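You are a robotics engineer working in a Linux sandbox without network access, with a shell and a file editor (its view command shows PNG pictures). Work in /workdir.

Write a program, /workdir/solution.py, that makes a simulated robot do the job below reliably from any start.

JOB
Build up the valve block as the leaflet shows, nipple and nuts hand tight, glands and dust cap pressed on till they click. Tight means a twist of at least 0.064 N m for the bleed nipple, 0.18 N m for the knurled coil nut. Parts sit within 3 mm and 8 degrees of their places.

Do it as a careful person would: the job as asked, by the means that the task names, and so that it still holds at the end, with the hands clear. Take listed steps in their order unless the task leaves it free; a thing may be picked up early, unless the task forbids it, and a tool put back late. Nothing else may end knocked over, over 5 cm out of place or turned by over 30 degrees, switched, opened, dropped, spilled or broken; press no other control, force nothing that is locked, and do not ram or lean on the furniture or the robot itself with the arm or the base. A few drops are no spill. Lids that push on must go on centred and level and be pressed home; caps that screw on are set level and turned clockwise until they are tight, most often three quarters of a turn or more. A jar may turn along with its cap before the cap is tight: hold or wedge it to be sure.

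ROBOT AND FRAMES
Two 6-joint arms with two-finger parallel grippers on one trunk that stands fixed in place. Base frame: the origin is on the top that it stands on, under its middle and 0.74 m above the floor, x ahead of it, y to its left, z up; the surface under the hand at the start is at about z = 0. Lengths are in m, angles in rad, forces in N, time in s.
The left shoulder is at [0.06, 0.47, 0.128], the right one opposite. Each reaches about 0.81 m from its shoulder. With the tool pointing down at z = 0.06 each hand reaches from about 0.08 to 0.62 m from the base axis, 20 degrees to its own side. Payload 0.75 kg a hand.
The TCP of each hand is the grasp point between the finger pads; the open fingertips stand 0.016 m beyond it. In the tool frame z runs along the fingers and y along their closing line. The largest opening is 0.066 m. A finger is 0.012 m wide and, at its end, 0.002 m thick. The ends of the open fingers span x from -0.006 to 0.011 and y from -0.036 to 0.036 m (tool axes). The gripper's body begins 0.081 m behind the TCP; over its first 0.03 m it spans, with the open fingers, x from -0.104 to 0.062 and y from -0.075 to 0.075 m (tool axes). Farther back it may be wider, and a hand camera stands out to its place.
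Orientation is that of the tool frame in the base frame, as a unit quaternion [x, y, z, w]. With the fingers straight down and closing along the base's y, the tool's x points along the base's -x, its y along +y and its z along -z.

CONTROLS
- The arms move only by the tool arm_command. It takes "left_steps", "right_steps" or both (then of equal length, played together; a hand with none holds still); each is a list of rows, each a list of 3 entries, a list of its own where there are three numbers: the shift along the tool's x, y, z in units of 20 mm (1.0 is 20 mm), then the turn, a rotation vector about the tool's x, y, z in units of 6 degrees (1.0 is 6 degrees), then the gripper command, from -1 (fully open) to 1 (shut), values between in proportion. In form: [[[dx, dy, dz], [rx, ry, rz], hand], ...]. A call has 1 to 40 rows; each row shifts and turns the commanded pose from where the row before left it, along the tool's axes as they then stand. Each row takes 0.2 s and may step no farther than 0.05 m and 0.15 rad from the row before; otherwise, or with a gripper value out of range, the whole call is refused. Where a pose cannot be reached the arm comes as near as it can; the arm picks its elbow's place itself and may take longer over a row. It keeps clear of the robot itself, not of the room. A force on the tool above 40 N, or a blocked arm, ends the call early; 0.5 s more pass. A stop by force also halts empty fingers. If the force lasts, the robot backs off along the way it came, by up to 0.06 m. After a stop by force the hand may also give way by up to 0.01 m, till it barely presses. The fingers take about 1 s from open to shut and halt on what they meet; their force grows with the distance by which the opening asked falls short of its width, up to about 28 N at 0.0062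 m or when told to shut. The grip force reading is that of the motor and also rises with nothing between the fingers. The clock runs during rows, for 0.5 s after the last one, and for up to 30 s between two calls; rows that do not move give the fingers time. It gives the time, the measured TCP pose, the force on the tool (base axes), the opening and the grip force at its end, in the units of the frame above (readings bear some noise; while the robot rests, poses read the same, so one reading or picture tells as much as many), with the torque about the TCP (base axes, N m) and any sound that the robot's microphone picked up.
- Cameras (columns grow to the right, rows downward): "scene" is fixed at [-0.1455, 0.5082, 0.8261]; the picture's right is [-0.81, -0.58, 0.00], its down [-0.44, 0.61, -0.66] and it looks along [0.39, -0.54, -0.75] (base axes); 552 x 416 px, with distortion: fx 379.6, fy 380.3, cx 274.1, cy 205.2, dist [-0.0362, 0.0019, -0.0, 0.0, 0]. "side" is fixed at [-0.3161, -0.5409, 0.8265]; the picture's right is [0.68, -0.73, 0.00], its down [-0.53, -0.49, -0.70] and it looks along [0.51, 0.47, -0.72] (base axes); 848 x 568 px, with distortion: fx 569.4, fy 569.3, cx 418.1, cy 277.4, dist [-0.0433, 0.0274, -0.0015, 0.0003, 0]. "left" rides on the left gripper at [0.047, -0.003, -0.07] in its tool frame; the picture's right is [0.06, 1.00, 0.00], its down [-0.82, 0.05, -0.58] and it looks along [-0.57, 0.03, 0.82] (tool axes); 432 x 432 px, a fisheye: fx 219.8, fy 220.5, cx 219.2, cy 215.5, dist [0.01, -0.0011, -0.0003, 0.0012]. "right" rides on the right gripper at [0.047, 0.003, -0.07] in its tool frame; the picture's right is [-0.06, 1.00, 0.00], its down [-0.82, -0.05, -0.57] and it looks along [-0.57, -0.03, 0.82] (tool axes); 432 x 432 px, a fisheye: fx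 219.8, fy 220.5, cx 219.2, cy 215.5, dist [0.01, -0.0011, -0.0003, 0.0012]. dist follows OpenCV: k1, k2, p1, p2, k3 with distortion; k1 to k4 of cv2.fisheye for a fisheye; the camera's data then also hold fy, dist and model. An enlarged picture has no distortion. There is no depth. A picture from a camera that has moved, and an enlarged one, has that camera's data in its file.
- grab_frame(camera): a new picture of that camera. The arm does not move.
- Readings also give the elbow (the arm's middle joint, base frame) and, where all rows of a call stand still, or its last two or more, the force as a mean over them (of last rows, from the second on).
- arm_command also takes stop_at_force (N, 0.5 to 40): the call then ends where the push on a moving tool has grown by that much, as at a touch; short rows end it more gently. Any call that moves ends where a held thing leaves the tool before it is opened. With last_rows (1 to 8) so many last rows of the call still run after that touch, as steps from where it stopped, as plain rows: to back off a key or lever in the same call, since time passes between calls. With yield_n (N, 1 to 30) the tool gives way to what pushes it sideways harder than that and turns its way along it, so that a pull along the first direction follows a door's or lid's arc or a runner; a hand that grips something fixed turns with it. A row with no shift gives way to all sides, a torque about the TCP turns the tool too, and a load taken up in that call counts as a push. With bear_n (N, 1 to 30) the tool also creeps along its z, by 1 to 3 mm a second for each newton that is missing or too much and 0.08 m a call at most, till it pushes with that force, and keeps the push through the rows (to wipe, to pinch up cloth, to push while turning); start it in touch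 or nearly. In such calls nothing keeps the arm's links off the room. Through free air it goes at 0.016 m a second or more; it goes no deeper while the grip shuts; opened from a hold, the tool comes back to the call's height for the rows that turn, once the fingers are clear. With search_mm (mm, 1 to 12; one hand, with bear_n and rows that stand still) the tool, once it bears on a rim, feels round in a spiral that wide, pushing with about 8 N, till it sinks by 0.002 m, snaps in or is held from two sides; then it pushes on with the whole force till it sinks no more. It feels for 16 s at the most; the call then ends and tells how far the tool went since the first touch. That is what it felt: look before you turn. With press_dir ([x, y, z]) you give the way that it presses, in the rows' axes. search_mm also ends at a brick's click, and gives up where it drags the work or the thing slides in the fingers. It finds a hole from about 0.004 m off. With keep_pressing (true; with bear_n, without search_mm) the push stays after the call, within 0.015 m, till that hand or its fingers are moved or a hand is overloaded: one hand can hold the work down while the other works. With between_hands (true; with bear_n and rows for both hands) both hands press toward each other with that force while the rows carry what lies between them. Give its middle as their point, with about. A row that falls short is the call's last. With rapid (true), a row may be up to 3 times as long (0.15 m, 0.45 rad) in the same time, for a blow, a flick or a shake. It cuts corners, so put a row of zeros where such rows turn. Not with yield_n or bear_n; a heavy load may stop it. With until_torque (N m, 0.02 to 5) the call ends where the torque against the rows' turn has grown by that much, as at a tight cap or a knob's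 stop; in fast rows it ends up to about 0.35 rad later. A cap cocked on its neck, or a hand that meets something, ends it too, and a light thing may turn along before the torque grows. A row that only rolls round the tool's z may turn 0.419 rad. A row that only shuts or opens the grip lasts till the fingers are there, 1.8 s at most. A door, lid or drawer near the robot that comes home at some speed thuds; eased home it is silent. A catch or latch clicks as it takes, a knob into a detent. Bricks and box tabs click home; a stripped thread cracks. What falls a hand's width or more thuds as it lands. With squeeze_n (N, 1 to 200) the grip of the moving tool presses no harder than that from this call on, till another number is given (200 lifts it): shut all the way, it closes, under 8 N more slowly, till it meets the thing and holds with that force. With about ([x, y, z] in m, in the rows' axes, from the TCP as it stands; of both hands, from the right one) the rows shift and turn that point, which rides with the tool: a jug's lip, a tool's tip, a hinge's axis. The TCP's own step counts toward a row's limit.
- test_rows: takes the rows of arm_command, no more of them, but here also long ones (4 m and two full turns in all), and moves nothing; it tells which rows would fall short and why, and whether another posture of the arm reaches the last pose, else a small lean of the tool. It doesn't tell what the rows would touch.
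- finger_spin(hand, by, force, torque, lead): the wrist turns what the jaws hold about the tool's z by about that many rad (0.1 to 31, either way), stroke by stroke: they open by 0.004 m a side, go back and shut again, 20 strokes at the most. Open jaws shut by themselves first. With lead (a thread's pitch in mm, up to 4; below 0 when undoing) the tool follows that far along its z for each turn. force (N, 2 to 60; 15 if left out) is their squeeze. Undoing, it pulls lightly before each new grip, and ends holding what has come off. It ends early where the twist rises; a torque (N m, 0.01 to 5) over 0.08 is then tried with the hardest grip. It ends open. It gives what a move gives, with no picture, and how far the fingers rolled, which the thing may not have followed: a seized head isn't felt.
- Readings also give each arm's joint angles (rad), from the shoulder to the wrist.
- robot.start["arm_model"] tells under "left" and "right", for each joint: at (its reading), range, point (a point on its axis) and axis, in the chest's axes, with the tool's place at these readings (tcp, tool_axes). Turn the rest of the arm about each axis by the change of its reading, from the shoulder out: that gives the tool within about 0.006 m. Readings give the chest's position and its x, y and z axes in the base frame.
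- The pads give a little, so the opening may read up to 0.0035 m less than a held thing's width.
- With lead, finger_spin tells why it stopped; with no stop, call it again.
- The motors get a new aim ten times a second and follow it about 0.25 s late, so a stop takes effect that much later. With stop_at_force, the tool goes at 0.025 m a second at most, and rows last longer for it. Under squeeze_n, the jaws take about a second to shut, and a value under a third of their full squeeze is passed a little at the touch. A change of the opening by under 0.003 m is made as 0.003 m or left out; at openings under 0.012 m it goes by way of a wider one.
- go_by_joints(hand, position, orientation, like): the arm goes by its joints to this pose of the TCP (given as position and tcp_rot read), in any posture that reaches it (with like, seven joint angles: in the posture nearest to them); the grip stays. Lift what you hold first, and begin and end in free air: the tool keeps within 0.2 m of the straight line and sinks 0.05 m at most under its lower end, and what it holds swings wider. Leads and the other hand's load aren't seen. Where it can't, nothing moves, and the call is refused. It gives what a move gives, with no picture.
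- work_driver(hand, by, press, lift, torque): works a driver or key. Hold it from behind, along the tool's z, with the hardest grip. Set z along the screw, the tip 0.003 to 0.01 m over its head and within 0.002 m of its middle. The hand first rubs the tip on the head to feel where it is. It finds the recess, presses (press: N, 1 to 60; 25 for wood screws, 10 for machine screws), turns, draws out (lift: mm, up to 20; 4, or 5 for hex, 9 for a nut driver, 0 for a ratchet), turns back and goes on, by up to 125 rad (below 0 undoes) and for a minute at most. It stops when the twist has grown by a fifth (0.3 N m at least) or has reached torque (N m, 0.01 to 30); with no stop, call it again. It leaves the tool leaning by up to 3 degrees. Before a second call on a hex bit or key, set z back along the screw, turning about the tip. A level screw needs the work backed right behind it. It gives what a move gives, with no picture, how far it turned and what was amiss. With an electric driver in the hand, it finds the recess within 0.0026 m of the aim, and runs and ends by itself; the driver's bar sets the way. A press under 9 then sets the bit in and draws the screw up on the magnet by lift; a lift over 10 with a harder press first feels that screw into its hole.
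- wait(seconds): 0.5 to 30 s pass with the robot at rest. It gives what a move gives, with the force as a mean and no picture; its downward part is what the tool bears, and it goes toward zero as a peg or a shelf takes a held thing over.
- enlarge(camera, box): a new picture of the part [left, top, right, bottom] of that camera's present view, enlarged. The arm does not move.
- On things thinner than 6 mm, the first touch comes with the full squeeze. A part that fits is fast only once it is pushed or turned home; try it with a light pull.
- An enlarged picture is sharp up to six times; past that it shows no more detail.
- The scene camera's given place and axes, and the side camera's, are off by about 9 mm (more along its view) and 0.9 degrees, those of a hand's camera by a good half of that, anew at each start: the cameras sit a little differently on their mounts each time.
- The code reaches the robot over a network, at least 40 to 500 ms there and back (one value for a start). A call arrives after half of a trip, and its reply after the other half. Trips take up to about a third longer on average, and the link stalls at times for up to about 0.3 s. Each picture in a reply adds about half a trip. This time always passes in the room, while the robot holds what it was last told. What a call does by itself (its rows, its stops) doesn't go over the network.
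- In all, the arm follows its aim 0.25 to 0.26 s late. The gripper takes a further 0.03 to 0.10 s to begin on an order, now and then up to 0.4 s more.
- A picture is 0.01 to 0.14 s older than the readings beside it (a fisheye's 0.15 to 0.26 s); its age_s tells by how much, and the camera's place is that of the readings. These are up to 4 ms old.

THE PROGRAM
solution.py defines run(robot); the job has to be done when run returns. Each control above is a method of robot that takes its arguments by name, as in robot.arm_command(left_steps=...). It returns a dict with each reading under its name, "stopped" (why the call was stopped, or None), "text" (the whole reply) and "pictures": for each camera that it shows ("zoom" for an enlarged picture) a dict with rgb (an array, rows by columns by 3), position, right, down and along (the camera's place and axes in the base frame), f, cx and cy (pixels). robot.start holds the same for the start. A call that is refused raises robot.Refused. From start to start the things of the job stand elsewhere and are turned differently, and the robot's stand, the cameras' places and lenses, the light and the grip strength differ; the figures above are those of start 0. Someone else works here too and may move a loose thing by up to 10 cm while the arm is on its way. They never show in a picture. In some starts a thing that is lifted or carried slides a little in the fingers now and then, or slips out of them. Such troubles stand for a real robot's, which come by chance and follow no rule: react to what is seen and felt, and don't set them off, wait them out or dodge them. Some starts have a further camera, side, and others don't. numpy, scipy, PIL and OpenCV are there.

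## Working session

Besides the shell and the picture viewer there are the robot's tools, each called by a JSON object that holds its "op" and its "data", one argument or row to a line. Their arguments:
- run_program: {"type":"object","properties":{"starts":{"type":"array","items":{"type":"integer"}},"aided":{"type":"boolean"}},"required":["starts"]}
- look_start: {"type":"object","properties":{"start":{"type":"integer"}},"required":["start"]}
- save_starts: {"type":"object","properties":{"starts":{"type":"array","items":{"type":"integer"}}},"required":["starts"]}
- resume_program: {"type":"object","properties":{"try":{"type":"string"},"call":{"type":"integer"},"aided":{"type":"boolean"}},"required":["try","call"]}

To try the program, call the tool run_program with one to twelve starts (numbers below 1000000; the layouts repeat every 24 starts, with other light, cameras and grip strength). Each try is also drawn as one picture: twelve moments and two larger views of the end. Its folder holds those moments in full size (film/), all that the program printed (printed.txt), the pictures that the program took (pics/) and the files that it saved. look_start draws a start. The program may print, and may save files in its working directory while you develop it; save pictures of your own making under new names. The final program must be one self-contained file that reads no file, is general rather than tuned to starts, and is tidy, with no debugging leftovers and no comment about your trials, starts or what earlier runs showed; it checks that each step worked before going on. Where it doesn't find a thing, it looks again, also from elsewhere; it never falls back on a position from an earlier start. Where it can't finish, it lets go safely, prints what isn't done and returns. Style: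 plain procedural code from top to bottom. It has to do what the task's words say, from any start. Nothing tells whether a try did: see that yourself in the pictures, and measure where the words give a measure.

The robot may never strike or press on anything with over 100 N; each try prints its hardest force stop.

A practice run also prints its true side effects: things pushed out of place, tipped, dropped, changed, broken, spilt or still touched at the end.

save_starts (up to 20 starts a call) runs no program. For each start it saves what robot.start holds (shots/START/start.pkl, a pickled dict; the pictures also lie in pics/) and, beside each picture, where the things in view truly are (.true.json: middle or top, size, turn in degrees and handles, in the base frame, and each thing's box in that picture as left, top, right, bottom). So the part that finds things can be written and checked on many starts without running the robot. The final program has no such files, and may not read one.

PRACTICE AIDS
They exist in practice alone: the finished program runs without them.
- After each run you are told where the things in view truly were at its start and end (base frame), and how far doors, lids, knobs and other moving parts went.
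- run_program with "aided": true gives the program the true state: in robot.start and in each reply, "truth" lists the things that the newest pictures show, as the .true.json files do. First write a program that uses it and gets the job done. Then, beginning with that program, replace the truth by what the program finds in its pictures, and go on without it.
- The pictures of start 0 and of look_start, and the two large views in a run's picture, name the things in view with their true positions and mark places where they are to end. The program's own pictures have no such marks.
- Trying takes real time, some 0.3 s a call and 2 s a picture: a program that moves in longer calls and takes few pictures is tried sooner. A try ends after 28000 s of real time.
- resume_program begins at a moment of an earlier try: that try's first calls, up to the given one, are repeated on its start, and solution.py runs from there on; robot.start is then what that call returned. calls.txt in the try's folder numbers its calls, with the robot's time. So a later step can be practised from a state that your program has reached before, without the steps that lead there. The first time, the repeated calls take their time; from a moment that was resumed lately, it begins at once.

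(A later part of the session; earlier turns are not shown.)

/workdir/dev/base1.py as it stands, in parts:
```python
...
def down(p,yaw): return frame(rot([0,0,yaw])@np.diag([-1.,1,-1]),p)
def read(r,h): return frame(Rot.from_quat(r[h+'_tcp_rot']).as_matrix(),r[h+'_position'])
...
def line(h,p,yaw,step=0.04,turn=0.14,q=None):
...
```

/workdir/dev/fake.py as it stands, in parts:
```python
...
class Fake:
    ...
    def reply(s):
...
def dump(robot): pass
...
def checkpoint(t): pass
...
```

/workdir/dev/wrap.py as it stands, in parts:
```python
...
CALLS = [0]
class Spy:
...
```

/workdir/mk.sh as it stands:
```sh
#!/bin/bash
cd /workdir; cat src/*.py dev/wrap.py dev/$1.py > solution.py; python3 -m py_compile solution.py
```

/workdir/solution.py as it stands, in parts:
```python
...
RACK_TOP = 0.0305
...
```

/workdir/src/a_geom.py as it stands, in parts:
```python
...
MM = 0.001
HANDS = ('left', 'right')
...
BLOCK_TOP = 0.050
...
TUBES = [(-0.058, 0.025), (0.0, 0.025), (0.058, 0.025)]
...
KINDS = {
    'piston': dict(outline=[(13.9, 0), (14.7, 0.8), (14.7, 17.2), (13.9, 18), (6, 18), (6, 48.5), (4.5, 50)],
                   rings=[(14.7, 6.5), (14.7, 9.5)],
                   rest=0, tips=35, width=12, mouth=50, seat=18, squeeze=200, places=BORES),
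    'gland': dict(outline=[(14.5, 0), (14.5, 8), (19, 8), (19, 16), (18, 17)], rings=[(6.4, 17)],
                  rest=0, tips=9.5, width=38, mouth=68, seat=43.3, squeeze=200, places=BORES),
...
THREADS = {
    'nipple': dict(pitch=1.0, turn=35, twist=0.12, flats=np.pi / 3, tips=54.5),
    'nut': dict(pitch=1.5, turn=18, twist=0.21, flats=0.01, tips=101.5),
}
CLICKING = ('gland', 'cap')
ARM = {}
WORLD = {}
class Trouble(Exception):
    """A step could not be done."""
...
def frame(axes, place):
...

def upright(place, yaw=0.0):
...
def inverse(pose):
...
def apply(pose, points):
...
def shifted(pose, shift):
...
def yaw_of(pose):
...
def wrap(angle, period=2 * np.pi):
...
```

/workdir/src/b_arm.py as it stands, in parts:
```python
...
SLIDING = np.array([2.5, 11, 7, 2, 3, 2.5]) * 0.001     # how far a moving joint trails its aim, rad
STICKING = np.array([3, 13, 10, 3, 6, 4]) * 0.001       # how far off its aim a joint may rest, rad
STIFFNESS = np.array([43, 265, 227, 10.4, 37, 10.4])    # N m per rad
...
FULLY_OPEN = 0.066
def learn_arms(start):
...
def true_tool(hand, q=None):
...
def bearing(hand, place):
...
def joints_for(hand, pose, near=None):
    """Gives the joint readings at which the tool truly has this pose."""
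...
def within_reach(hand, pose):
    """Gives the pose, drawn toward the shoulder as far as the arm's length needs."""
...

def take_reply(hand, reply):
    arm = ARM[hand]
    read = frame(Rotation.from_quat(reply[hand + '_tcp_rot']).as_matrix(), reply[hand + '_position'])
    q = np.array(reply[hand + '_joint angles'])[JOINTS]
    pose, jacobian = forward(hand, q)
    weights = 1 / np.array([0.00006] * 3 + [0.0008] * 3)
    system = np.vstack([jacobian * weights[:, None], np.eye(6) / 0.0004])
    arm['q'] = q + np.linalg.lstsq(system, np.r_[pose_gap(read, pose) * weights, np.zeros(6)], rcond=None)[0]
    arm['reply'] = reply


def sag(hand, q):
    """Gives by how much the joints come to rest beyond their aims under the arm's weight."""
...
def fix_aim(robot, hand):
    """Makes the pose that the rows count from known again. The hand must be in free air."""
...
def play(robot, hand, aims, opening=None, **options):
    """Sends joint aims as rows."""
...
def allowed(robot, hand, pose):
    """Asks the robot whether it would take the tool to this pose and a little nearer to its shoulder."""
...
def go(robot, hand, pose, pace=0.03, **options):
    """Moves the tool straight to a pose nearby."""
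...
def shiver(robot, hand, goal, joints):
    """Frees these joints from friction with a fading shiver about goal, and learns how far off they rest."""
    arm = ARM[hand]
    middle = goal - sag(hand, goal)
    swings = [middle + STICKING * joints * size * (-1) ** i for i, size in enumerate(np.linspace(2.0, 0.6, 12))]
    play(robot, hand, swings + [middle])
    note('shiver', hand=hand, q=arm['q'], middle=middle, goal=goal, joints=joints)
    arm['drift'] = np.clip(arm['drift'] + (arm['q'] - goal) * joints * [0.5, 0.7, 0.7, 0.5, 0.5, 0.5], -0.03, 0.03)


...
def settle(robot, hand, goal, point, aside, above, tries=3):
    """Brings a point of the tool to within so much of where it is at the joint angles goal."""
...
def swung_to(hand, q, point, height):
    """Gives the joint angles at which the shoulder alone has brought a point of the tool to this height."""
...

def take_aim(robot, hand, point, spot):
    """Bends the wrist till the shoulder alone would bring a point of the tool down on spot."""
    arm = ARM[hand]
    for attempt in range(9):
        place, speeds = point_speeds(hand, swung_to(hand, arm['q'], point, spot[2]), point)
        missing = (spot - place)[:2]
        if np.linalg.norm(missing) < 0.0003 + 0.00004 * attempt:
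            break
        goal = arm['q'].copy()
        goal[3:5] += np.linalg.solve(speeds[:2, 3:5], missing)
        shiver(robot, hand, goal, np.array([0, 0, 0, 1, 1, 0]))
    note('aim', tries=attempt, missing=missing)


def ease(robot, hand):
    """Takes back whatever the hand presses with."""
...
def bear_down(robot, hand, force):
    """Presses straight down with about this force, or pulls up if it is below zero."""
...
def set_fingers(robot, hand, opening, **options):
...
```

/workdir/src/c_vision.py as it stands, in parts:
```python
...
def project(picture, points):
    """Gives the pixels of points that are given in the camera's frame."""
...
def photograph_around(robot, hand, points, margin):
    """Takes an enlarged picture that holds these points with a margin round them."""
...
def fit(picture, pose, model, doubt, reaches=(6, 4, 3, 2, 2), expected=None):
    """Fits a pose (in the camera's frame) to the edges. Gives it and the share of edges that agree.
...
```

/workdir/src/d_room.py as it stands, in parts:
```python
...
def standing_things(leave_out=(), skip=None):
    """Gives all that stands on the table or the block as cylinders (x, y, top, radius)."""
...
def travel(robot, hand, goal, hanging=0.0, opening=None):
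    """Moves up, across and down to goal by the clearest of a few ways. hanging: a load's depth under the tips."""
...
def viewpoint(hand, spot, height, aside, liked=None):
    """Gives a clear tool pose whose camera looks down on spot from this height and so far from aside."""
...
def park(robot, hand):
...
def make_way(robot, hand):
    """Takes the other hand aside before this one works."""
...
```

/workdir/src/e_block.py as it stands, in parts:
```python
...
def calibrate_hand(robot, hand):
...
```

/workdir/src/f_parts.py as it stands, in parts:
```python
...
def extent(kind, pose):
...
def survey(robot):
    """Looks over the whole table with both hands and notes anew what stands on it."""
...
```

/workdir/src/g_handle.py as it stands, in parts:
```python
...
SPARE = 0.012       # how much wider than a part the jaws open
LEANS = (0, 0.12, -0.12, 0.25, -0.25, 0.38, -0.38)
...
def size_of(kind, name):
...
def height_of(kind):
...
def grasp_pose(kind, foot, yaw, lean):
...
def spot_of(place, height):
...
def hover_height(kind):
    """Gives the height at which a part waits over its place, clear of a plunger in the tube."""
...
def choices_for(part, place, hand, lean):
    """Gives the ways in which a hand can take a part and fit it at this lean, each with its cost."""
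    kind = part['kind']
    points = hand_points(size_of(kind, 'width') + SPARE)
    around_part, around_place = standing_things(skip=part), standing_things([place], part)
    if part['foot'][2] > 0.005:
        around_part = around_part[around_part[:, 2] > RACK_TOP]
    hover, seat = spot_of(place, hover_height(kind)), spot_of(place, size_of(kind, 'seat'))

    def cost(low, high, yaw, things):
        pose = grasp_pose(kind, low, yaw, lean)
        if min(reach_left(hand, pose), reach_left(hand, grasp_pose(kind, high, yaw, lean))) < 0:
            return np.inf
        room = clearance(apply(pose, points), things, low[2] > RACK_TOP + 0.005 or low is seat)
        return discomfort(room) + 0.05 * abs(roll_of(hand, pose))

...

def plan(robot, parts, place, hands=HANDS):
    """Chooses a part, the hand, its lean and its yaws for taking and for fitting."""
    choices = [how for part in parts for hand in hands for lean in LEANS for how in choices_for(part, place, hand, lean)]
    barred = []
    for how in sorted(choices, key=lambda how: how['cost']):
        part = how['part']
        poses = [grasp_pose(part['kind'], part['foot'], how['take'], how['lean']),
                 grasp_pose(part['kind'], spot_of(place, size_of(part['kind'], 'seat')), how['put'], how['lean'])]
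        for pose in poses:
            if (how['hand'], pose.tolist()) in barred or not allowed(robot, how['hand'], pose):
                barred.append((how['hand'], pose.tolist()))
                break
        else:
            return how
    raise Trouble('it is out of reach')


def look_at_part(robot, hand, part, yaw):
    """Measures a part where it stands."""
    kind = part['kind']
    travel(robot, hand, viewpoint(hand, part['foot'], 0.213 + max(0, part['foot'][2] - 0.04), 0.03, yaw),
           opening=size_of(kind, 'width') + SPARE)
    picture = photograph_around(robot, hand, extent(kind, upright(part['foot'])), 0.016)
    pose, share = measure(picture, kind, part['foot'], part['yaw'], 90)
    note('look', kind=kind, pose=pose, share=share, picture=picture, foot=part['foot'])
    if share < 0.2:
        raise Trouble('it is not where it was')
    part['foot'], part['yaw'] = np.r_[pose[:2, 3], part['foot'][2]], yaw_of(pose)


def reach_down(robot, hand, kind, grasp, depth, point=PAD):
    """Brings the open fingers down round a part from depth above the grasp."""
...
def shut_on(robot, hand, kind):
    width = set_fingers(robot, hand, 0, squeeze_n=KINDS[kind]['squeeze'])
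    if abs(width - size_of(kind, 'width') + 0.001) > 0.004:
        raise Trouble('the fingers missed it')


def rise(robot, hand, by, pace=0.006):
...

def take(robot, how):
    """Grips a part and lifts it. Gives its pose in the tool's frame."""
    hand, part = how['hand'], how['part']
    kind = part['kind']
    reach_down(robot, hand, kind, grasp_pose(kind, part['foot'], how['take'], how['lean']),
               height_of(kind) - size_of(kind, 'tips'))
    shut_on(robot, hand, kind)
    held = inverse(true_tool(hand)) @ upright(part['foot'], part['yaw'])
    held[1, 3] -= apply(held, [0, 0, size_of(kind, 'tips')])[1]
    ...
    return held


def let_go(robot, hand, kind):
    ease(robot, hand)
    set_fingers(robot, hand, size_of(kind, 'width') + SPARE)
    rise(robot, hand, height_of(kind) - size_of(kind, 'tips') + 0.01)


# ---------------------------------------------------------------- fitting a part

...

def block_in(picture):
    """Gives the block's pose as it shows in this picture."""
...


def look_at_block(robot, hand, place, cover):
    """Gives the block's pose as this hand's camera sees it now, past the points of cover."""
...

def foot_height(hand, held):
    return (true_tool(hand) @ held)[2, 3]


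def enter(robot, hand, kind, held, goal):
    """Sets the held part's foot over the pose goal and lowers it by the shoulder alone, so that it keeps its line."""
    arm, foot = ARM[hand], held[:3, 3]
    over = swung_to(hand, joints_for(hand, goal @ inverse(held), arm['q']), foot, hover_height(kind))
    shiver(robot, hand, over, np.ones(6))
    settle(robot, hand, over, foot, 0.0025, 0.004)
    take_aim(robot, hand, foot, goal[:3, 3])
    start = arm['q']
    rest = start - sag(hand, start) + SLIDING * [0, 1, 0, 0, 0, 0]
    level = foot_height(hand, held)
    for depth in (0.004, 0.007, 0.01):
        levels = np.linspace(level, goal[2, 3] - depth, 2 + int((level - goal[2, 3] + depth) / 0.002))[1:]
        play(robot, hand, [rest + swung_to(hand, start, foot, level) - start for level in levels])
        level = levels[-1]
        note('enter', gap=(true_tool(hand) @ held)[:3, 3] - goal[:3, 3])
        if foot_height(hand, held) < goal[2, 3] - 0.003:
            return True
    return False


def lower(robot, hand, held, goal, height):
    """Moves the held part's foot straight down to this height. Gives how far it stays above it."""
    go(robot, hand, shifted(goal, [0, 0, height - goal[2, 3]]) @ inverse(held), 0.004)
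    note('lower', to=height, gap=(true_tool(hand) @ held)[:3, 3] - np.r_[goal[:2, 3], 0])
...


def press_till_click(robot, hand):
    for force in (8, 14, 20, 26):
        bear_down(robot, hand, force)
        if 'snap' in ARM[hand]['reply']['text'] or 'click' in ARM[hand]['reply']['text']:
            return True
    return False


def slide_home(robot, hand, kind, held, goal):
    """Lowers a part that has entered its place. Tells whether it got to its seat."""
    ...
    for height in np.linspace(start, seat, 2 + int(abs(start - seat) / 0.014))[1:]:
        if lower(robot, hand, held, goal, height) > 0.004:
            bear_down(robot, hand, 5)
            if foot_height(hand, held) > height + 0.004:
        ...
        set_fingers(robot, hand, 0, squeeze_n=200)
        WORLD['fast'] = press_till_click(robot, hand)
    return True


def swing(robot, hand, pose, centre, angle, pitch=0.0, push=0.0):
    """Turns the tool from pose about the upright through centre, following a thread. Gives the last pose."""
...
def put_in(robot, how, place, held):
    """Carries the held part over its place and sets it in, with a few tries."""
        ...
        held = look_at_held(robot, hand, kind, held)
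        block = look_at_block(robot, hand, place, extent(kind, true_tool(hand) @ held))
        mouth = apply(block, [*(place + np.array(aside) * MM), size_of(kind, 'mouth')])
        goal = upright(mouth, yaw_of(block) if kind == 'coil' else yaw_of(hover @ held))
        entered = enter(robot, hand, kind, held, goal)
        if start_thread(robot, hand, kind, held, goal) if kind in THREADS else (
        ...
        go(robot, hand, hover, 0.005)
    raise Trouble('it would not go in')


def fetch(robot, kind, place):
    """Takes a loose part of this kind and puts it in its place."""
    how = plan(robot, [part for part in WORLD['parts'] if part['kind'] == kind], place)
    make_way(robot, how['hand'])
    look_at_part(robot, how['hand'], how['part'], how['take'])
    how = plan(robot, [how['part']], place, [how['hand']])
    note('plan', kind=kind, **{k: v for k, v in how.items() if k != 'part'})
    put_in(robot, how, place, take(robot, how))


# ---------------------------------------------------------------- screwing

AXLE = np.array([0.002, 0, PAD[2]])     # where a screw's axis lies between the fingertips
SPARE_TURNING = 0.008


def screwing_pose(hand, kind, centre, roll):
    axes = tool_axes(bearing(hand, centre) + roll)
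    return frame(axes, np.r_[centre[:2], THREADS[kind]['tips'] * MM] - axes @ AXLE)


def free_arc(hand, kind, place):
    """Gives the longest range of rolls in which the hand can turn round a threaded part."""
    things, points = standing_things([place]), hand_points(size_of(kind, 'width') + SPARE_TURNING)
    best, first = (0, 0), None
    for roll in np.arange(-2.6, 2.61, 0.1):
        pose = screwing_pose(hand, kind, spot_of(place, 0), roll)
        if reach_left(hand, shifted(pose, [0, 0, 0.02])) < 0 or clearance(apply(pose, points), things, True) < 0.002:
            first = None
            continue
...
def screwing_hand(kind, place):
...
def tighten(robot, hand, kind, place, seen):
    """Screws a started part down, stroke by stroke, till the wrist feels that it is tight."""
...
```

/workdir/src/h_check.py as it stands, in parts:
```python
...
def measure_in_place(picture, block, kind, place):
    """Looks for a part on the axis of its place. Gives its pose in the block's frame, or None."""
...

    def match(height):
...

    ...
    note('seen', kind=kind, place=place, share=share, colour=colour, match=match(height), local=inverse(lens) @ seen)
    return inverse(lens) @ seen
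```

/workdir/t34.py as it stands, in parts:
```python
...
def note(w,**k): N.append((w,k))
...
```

```bash
cd /workdir && python3 - <<'EOF'
def sub(path,*pairs):
    s=open(path).read()
    for a,b in zip(pairs[::2],pairs[1::2]):
        assert s.count(a)==1,(path,a,s.count(a))
        s=s.replace(a,b)
    open(path,'w').write(s)
open('dev/sub.py','w').write('''def sub(path,*pairs):
    s=open(path).read()
    for a,b in zip(pairs[::2],pairs[1::2]):
        assert s.count(a)==1,(path,a,s.count(a))
        s=s.replace(a,b)
    open(path,'w').write(s)
def cut(path,a,b,new):
    s=open(path).read(); i=s.index(a); j=s.index(b,i) if b else len(s)
    open(path,'w').write(s[:i]+new+s[j:])
''')
from dev.sub import cut
sub('src/b_arm.py',
"STICKING = np.array([3, 13, 10, 3, 6, 4])","STICKING = np.array([3, 13, 10, 3, 8, 4])",
"""        take_reply(hand, reply)
        arm['aim'] = passed""","""        take_reply(hand, reply)
        WORLD['clicked'] |= bool(re.search('heard:.*(snap|click)', reply['text']))
        arm['aim'] = passed""",
"""    middle = goal - sag(hand, goal)
    swings""","""    middle = np.where(joints, goal - sag(hand, goal), arm['aim'])
    swings""",
"def take_aim(robot, hand, point, spot):","def take_aim(robot, hand, point, spot, allowed_miss):",
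"< 0.0003 + 0.00004 * attempt","< allowed_miss + 0.00005 * attempt")
sub('src/g_handle.py',
"""    around_part, around_place = standing_things(skip=part), standing_things([place], part)
    if part['foot'][2] > 0.005:
        around_part = around_part[around_part[:, 2] > RACK_TOP]
""","""    around_part, around_place = standing_things([part.get('place')], part), standing_things([place], part)
    raised = part['foot'][2] > 0.005
    if raised:
        around_part = around_part[around_part[:, 2] > RACK_TOP]
""",
"low[2] > RACK_TOP + 0.005 or low is seat)","'place' in part or low is seat)",
"""    if abs(width - size_of(kind, 'width') + 0.001) > 0.004:""","""    if not -0.0065 < width - size_of(kind, 'width') < 0.003:""")
cut('src/g_handle.py','def plan(','def look_at_part','''def plan(robot, parts, place, hands=HANDS):
    """Chooses a part, the hand, its lean and its yaws for taking and for fitting, and clears that hand's way."""
    choices = [how for part in parts for hand in hands for lean in LEANS for how in choices_for(part, place, hand, lean)]
    choices.sort(key=lambda how: how['cost'])
    for hand in dict.fromkeys(how['hand'] for how in choices):
        make_way(robot, hand)
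        tested = {}
        for how in choices:
            if how['hand'] != hand or len(tested) > 150:
                continue
            kind = how['part']['kind']
            for foot, yaw in ((how['part']['foot'], how['take']), (spot_of(place, size_of(kind, 'seat')), how['put'])):
                key = (*foot, yaw, how['lean'])
                if key not in tested:
                    tested[key] = allowed(robot, hand, grasp_pose(kind, foot, yaw, how['lean']))
                if not tested[key]:
                    break
            else:
                note('plan', kind=kind, **{k: v for k, v in how.items() if k != 'part'})
                return how
    raise Trouble('it is out of reach')


''')
cut('src/g_handle.py','def take(','# ---------------------------------------------------------------- fitting','''def grip(robot, how):
    """Grips a part. Gives its pose in the tool's frame."""
    hand, part = how['hand'], how['part']
    kind = part['kind']
    reach_down(robot, hand, kind, grasp_pose(kind, part['foot'], how['take'], how['lean']),
               height_of(kind) - size_of(kind, 'tips'))
    shut_on(robot, hand, kind)
    held = inverse(true_tool(hand)) @ upright(part['foot'], part['yaw'])
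    held[1, 3] -= apply(held, [0, 0, size_of(kind, 'tips')])[1]
    note('grip', kind=kind, width=ARM[hand]['reply'][hand + '_opening'], held=held)
    return held


def let_go(robot, hand, kind):
    ease(robot, hand)
    set_fingers(robot, hand, size_of(kind, 'width') + SPARE)
    rise(robot, hand, height_of(kind) - size_of(kind, 'tips') + 0.01)


def put_back(robot, how, held):
    """Sets the held part down where it was taken."""
    hand, part = how['hand'], how['part']
    grasp = grasp_pose(part['kind'], part['foot'], how['take'], how['lean'])
    grasp = shifted(grasp, part['foot'] - (grasp @ held)[:3, 3])
    above = within_reach(hand, shifted(grasp, [0, 0, 0.03 if part['foot'][2] > 0.005 else 0.012]))
    travel(robot, hand, above, size_of(part['kind'], 'tips'))
    settle(robot, hand, joints_for(hand, above), held[:3, 3], 0.001, 0.002, 6)
    go(robot, hand, grasp, 0.004)
    let_go(robot, hand, part['kind'])


''')
cut('src/g_handle.py','def enter(','def lower','''def enter(robot, hand, kind, held, goal):
    """Sets the held part's foot over the pose goal and lowers it by the shoulder alone, so that it keeps its line."""
    arm, foot = ARM[hand], held[:3, 3]
    over = swung_to(hand, joints_for(hand, goal @ inverse(held), arm['q']), foot, hover_height(kind))
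    shiver(robot, hand, over, np.ones(6))
    settle(robot, hand, over, foot, 0.0025, 0.003)
    for allowed_miss, heights in ((0.0004, [0.003]), (0.0006, [-0.004, -0.007, -0.01])):
        take_aim(robot, hand, foot, goal[:3, 3], allowed_miss)
        start, level = arm['q'], foot_height(hand, held)
        rest = arm['aim'].copy()
        rest[1] = start[1] - sag(hand, start)[1] + SLIDING[1]
        for height in goal[2, 3] + np.array(heights):
            if height < level:
                levels = np.linspace(level, height, 2 + int((level - height) / 0.002))[1:]
                play(robot, hand, [rest + swung_to(hand, start, foot, level) - start for level in levels])
                level = height
            note('enter', gap=(true_tool(hand) @ held)[:3, 3] - goal[:3, 3])
            if foot_height(hand, held) < goal[2, 3] - 0.003:
                return True
    return False


''')
cut('src/g_handle.py','def press_till_click','def slide_home','')
sub('src/g_handle.py',
"""        WORLD['fast'] = press_till_click(robot, hand)
""","""        for force in (8, 14, 20, 26):
            if not WORLD['clicked']:
                bear_down(robot, hand, force)
        WORLD['fast'] = WORLD['clicked']
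""",
"""        if lower(robot, hand, held, goal, height) > 0.004:
""","""        if lower(robot, hand, held, goal, height) > 0.004 and not WORLD['clicked']:
""",
"""        entered = enter(""","""        WORLD['clicked'] = False
        entered = enter(""",
"""            let_go(robot, hand, kind)
            return
""","""            let_go(robot, hand, kind)
            return
""",
"""    raise Trouble('it would not go in')
""","""    put_back(robot, how, held)
    raise Trouble('it would not go in')
""")
cut('src/g_handle.py','def fetch','# ---------------------------------------------------------------- screwing','''def fetch(robot, kind, place):
    """Takes a loose part of this kind and puts it in its place."""
    loose = [part for part in WORLD['parts'] if part['kind'] == kind]
    if not loose:
        raise Trouble('none was found')
    how = plan(robot, loose, place)
    look_at_part(robot, how['hand'], how['part'], how['take'])
    how = plan(robot, [how['part']], place, [how['hand']])
    held = grip(robot, how)
    WORLD['parts'] = [other for other in WORLD['parts'] if other is not how['part']]
    rise(robot, how['hand'], 0.03)
    put_in(robot, how, place, held)


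def seat_again(robot, kind, place, seen):
    """Grips a part that is in its place but not home, turns it true and presses it down."""
    part = dict(kind=kind, foot=seen[:3, 3], yaw=yaw_of(seen), place=place)
    how = plan(robot, [part], place)
    hand, held = how['hand'], grip(robot, how)
    if kind == 'coil':
        turn = wrap(how['put'] - bearing(hand, part['foot'])) - wrap(how['take'] - bearing(hand, part['foot']))
        swing(robot, hand, true_tool(hand), part['foot'], turn)
    WORLD['clicked'] = False
    slide_home(robot, hand, kind, held, upright(part['foot'], yaw_of(WORLD['block']) if kind == 'coil' else part['yaw']))
    bear_down(robot, hand, 10)
    let_go(robot, hand, kind)


''')
sub('src/h_check.py',"""    return inverse(lens) @ seen
""","""    return inverse(lens) @ seen if colour > 0.5 and match(height) > 0.4 else None


def inspect(robot, hand, kind, place):
    \"\"\"Looks at a place on the block. Gives the block's pose and that of the part in it, if there is one.\"\"\"
    make_way(robot, hand)
    foot = spot_of(place, size_of(kind, 'seat'))
    travel(robot, hand, viewpoint(hand, foot, max(0.213, foot[2] + height_of(kind) + 0.11), 0.07), opening=FULLY_OPEN)
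    cover = extent(kind, upright(foot))
    picture = picture_of_block(robot, hand, place, cover)
    block = block_in(picture, cover)
    note('after', kind=kind, place=place, picture=picture, block=block)
    return block, measure_in_place(picture, block, kind, place)


def is_home(kind, seen, slack):
    square = kind != 'coil' or abs(yaw_of(seen)) < np.radians(4.5)
    fast = WORLD['fast'] or kind not in (*THREADS, *CLICKING)
    return square and fast and seen[2, 3] < size_of(kind, 'seat') + slack


# ---------------------------------------------------------------- the job

def come_free(robot):
    \"\"\"Opens the working hand and lifts it.\"\"\"
    hand = WORLD['busy']
    ease(robot, hand)
    set_fingers(robot, hand, ARM[hand]['reply'][hand + '_opening'] + SPARE)
    rise(robot, hand, 0.03)


def assemble(robot, kind, place):
    \"\"\"Fits a part, looks whether it is home and goes on from what is seen till it is.\"\"\"
    seen, slack, WORLD['fast'] = None, 0.0035, False
    for _ in range(7):
        try:
            if seen is None:
                WORLD['fast'], WORLD['turned'] = False, 0.0
                fetch(robot, kind, place)
            elif kind in THREADS:
                tighten(robot, WORLD['busy'], kind, place, block @ seen)
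                slack = 0.005
            else:
                seat_again(robot, kind, place, block @ seen)
                slack = 0.005
        except Trouble as trouble:
            print('%s: %s' % (kind, trouble))
            note('trouble', kind=kind, why=str(trouble)); checkpoint('trouble')
            come_free(robot)
        hand = screwing_hand(kind, place) if kind in THREADS and not WORLD['fast'] else WORLD['busy']
        block, seen = inspect(robot, hand, kind, place)
        if seen is None:
            survey(robot)
            if not any(part['kind'] == kind for part in WORLD['parts']):
                break
        elif is_home(kind, seen, slack):
            WORLD['fitted'].append((kind, place))
            checkpoint(kind)
            return
    raise Trouble('the %s could not be fitted' % kind)
""")
cut('src/g_handle.py','def block_in','def foot_height','''def picture_of_block(robot, hand, place, more):
    corners = [(place[0] + x, y, BLOCK_TOP) for x in (-0.05, 0.05) for y in (-0.05, 0.05)]
    return photograph_around(robot, hand, np.vstack([apply(WORLD['block'], corners), more]), 0.02)


def block_in(picture, cover):
    """Gives the block's pose as it shows in this picture, past the thing that the points of cover enclose."""
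    picture = dict(picture, fingers=picture['fingers'].copy())
    pixels = project(picture, apply(inverse(picture['pose']), cover))
    cv2.fillConvexPoly(picture['fingers'], cv2.convexHull(pixels.astype(np.int32)), 1)
    seen, share = fit(picture, inverse(picture['pose']) @ WORLD['block'], block_model,
                      (0.001, 0.001, 0.0005, 0.003, 0.003, 0.004), (5, 4, 3, 2, 2))
    note('block', share=share, picture=picture, pose=picture['pose'] @ seen,
         change=inverse(WORLD['block']) @ picture['pose'] @ seen)
    return picture['pose'] @ seen if share > 0.5 else WORLD['block']


''')
sub('src/g_handle.py',"block = look_at_block(robot, hand, place, extent(kind, true_tool(hand) @ held))",
"block = block_in(picture_of_block(robot, hand, place, spot_of(place, 0)), extent(kind, true_tool(hand) @ held))")
EOF
cat > dev/exp6.py <<'EOF'
def run(robot):
    robot=Spy(robot); learn_arms(robot.start); WORLD.update(parts=[],racks=[],fitted=[],views=[],clicked=False,leaflet=upright([0,.13,0]))
    try:
        for hand in HANDS: fix_aim(robot,hand)
        WORLD['busy']='right'
        for hand in HANDS: calibrate_hand(robot,hand)
        survey(robot); checkpoint('survey')
        if len(WORLD['parts'])!=18: print(len(WORLD['parts']),'parts')
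        failed=[]
        for kind in KINDS:
            for place in KINDS[kind]['places']:
                if place in failed and kind in('cap','gland','nut'): continue
                try: assemble(robot,kind,place)
                except Trouble as e: print(CALLS[0],e); failed.append(place); checkpoint('failed')
        for place in TUBES: inspect(robot,WORLD['busy'],'coil',place)
        park(robot,WORLD['busy'])
    except Exception: print(traceback.format_exc()[-500:])
    finally: dump(robot)
EOF
cat dev/fake.py
```

```text
"""kinematic stand-in, to catch slips of the pen before a try"""
import pickle,sys,json,glob,time
exec(open('/workdir/solution.py').read())
class Fake:
    class Refused(Exception): pass
    def __init__(s,n):
        s.start=pickle.load(open(f'/workdir/shots/{n}/start.pkl','rb')); s.t=0; s.open={h:.066 for h in HANDS}; s.T={}; s.q={}; s.w=.012
        s.start['truth']=[t for f in glob.glob(f'/workdir/shots/{n}/pics/*.true.json') for t in (lambda d:d if isinstance(d,list) else d['things'])(json.load(open(f)))]
        nut=[t for t in s.start['truth'] if 'nut' in t['name']][0]; s.start['truth']+=[dict(nut,centre=[nut['centre'][0]+dx,np.sign(nut['centre'][1])*y,0]) for dx,y in((-.05,.15),(-.06,.29))]
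    def reply(s):
        o=dict(stopped=None,text='snap',clock=s.t,truth=s.start['truth'])
        for h in HANDS:
            q=s.q.get(h,ARM[h]['zero']); q=q+(sag(h,q)-ARM[h]['drift'])*(h in s.q); T=forward(h,q)[0]
            o.update({h+'_position':T[:3,3].tolist(),h+'_tcp_rot':Rotation.from_matrix(T[:3,:3]).as_quat(),h+'_joint angles':np.insert(q,2,0).tolist(),h+'_opening':s.open[h],h+'_force':[0,0,0],h+'_wrist_torque':[0,0,.4*(WORLD.get('turned',0)>(38 if s.w<.02 else 20))]})
        return o
    def go_by_joints(s,hand,position,orientation,like=None):
        s.T[hand]=frame(Rotation.from_quat(orientation).as_matrix(),position); s.q[hand]=backward(hand,s.T[hand],ARM[hand]['q']); s.t+=1.2; return s.reply()
    def arm_command(s,**k):
        for h in HANDS:
            for d,r,g in k.get(h+'_steps',[]):
                assert np.linalg.norm(d)*.02<=.05 and (np.linalg.norm(r)*np.radians(6)<=.15 or np.hypot(r[0],r[1])==0),(d,r)
                s.T[h]=s.T[h]@frame(rot(np.array(r)*np.radians(6)),np.array(d)*.02); s.q[h]=backward(h,s.T[h],s.q[h]); s.t+=.2; s.open[h]=.033*(1-g) if g<1 else s.w
                q=s.q[h]
                if q[2]<.41 or (q<ARM[h]['limits'][:,0]).any() or (q>ARM[h]['limits'][:,1]).any(): print('LIMIT',h,q)
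        s.t+=.7; return s.reply()
    def test_rows(s,**k): return dict(text='')
    def enlarge(s,camera,box):
        h=camera; q=s.q[h]+sag(h,s.q[h])-ARM[h]['drift']; C=forward(h,q)[0]@ARM[h]['mount']
        return dict(pictures=dict(zoom=dict(rgb=np.zeros((432,432,3),np.uint8),position=C[:3,3],right=C[:3,0],down=C[:3,1],along=C[:3,2],f=300,cx=216,cy=400)))
BL={0:(.181,-.017,-91),1:(.164,-.01,-90),2:(.155,-.007,-90),3:(.126,-.031,90),4:(.184,-.018,-90),5:(.133,-.026,89),6:(.165,.004,-90),7:(.188,.008,91),8:(.153,-.02,-89),9:(.17,-.011,-90),10:(.2,-.002,-90),11:(.197,-.016,-91),12:(.121,.014,90),13:(.173,-.017,-90)}
def view_block(robot,hand,anywhere):
    b=BL[N]; WORLD['block']=upright([b[0],b[1],0],np.radians(b[2])); WORLD['views'].append((hand,0,0)); return True
_measure=measure
def measure(picture,kind,foot,yaw,*a):
    _measure(picture,kind,foot,yaw,*a); F.w=KINDS[kind]['width']*MM; return upright(foot,yaw),1
_held=look_at_held
def look_at_held(robot,hand,kind,held): _held(robot,hand,kind,held); return held
def dump(robot): pass
def start_thread(robot,hand,kind,held,goal,f=start_thread): f(robot,hand,kind,held,goal); return True
def checkpoint(t): pass
if __name__=='__main__':
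  for N in map(int,sys.argv[1:]):
    LOG.clear(); WORLD.clear(); F=Fake(N); t=time.time(); run(F); print('start',N,'sim %.0f real %.0f'%(F.t,time.time()-t),'views',len(WORLD['views']))
    for l in LOG:
        if l['what']=='arc': print('     arc %.1f %.1f'%(l['low'],l['high']))
        if l['what']=='plan': print('  ',l['kind'],l['hand'],'%.2f lean %.2f take %.0f put %.0f'%(l['cost'],l['lean'],np.degrees(l['take']),np.degrees(l['put'])))
```

```bash
cd /workdir && python3 - <<'EOF'
from dev.sub import *
sub('dev/fake.py',"def dump(robot): pass","""def dump(robot): pass
NAMES={'piston':'piston','piston gland':'gland','bleed nipple':'nipple','dust cap':'cap','valve plunger':'plunger','coil seal':'seal','solenoid coil':'coil','knurled coil nut':'nut'}
def find_all(pictures):
    WORLD['parts']=[]
    if N==10: WORLD['leaflet']=upright([-.12,.188,0],-.31)
    else: WORLD['leaflet']=upright([0,.21,0])
    for t in F.start['truth']:
        k=NAMES[t['name']]; foot=np.r_[t['centre'][:2],KINDS[k]['rest']*MM]
        if all(np.linalg.norm(p['foot'][:2]-foot[:2])>.02 for p in WORLD['parts']):
            WORLD['parts'].append(dict(kind=k,foot=foot,yaw=np.radians(t['yaw'])))
            if KINDS[k]['rest']: WORLD['racks'].append((*foot[:2],.03,.036))
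_mip=measure_in_place; ONCE=set()
def measure_in_place(picture,block,kind,place):
    _mip(picture,block,kind,place); up=.006*((kind,N) not in ONCE); ONCE.add((kind,N)); return upright([*place,size_of(kind,'seat')+up],up*50)""",
"text='snap'","text='heard: snap'")
EOF
./mk.sh exp6 && timeout 550 python3 dev/fake.py 10
```

```text
start 10 sim 1621 real 33 views 20
   piston left 0.21 lean 0.00 take 330 put 0
   piston left 0.21 lean 0.00 take 330 put 0
   piston left 0.24 lean 0.00 take 195 put 195
   piston left 0.39 lean 0.00 take 0 put 0
   piston left 0.39 lean 0.00 take 0 put 0
   gland left 0.54 lean 0.00 take 240 put 225
   gland left 0.54 lean 0.00 take 240 put 225
   gland left 0.83 lean 0.00 take 225 put 225
   gland left 0.65 lean 0.00 take 300 put 315
   gland left 0.65 lean 0.00 take 300 put 315
   nipple left 0.93 lean 0.00 take 227 put 210
   nipple left 0.93 lean 0.00 take 227 put 210
     arc -2.6 2.6
   cap left 0.76 lean 0.00 take 165 put 180
   cap left 0.76 lean 0.00 take 165 put 180
   cap left 0.58 lean 0.00 take 15 put 0
   plunger left 0.08 lean 0.00 take 255 put 255
   plunger left 0.08 lean 0.00 take 255 put 255
   plunger left 0.01 lean 0.00 take 285 put 285
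   plunger left 0.09 lean 0.00 take 255 put 240
   plunger left 0.09 lean 0.00 take 255 put 240
   plunger left 0.48 lean -0.12 take 315 put 285
   plunger left 0.48 lean -0.12 take 315 put 285
   seal right 1.29 lean 0.00 take 75 put 180
   seal right 0.79 lean 0.00 take 75 put 180
   seal right 1.33 lean 0.00 take 180 put 180
   seal right 0.74 lean 0.00 take 45 put 0
   seal right 0.74 lean 0.00 take 45 put 0
   seal right 0.66 lean 0.00 take 300 put 315
   seal right 0.66 lean 0.00 take 300 put 315
   coil right 1.27 lean -0.12 take 3 put 10
   coil right 1.27 lean -0.12 take 3 put 10
   coil left 1.38 lean 0.00 take 47 put 30
   coil right 2.09 lean -0.12 take 45 put 30
   coil right 1.59 lean -0.12 take 45 put 30
   coil right 2.31 lean -0.12 take -214 put -210
   coil right 2.31 lean -0.12 take -214 put -210
   nut right 0.89 lean -0.12 take 120 put 120
   nut right 0.89 lean -0.12 take 120 put 120
     arc -2.6 2.6
   nut right 1.02 lean 0.00 take 150 put 120
   nut right 0.52 lean 0.00 take 150 put 120
     arc -2.6 2.6
   nut right 1.41 lean 0.00 take 345 put 120
   nut right 1.41 lean 0.00 take 345 put 120
     arc -2.6 2.6
```

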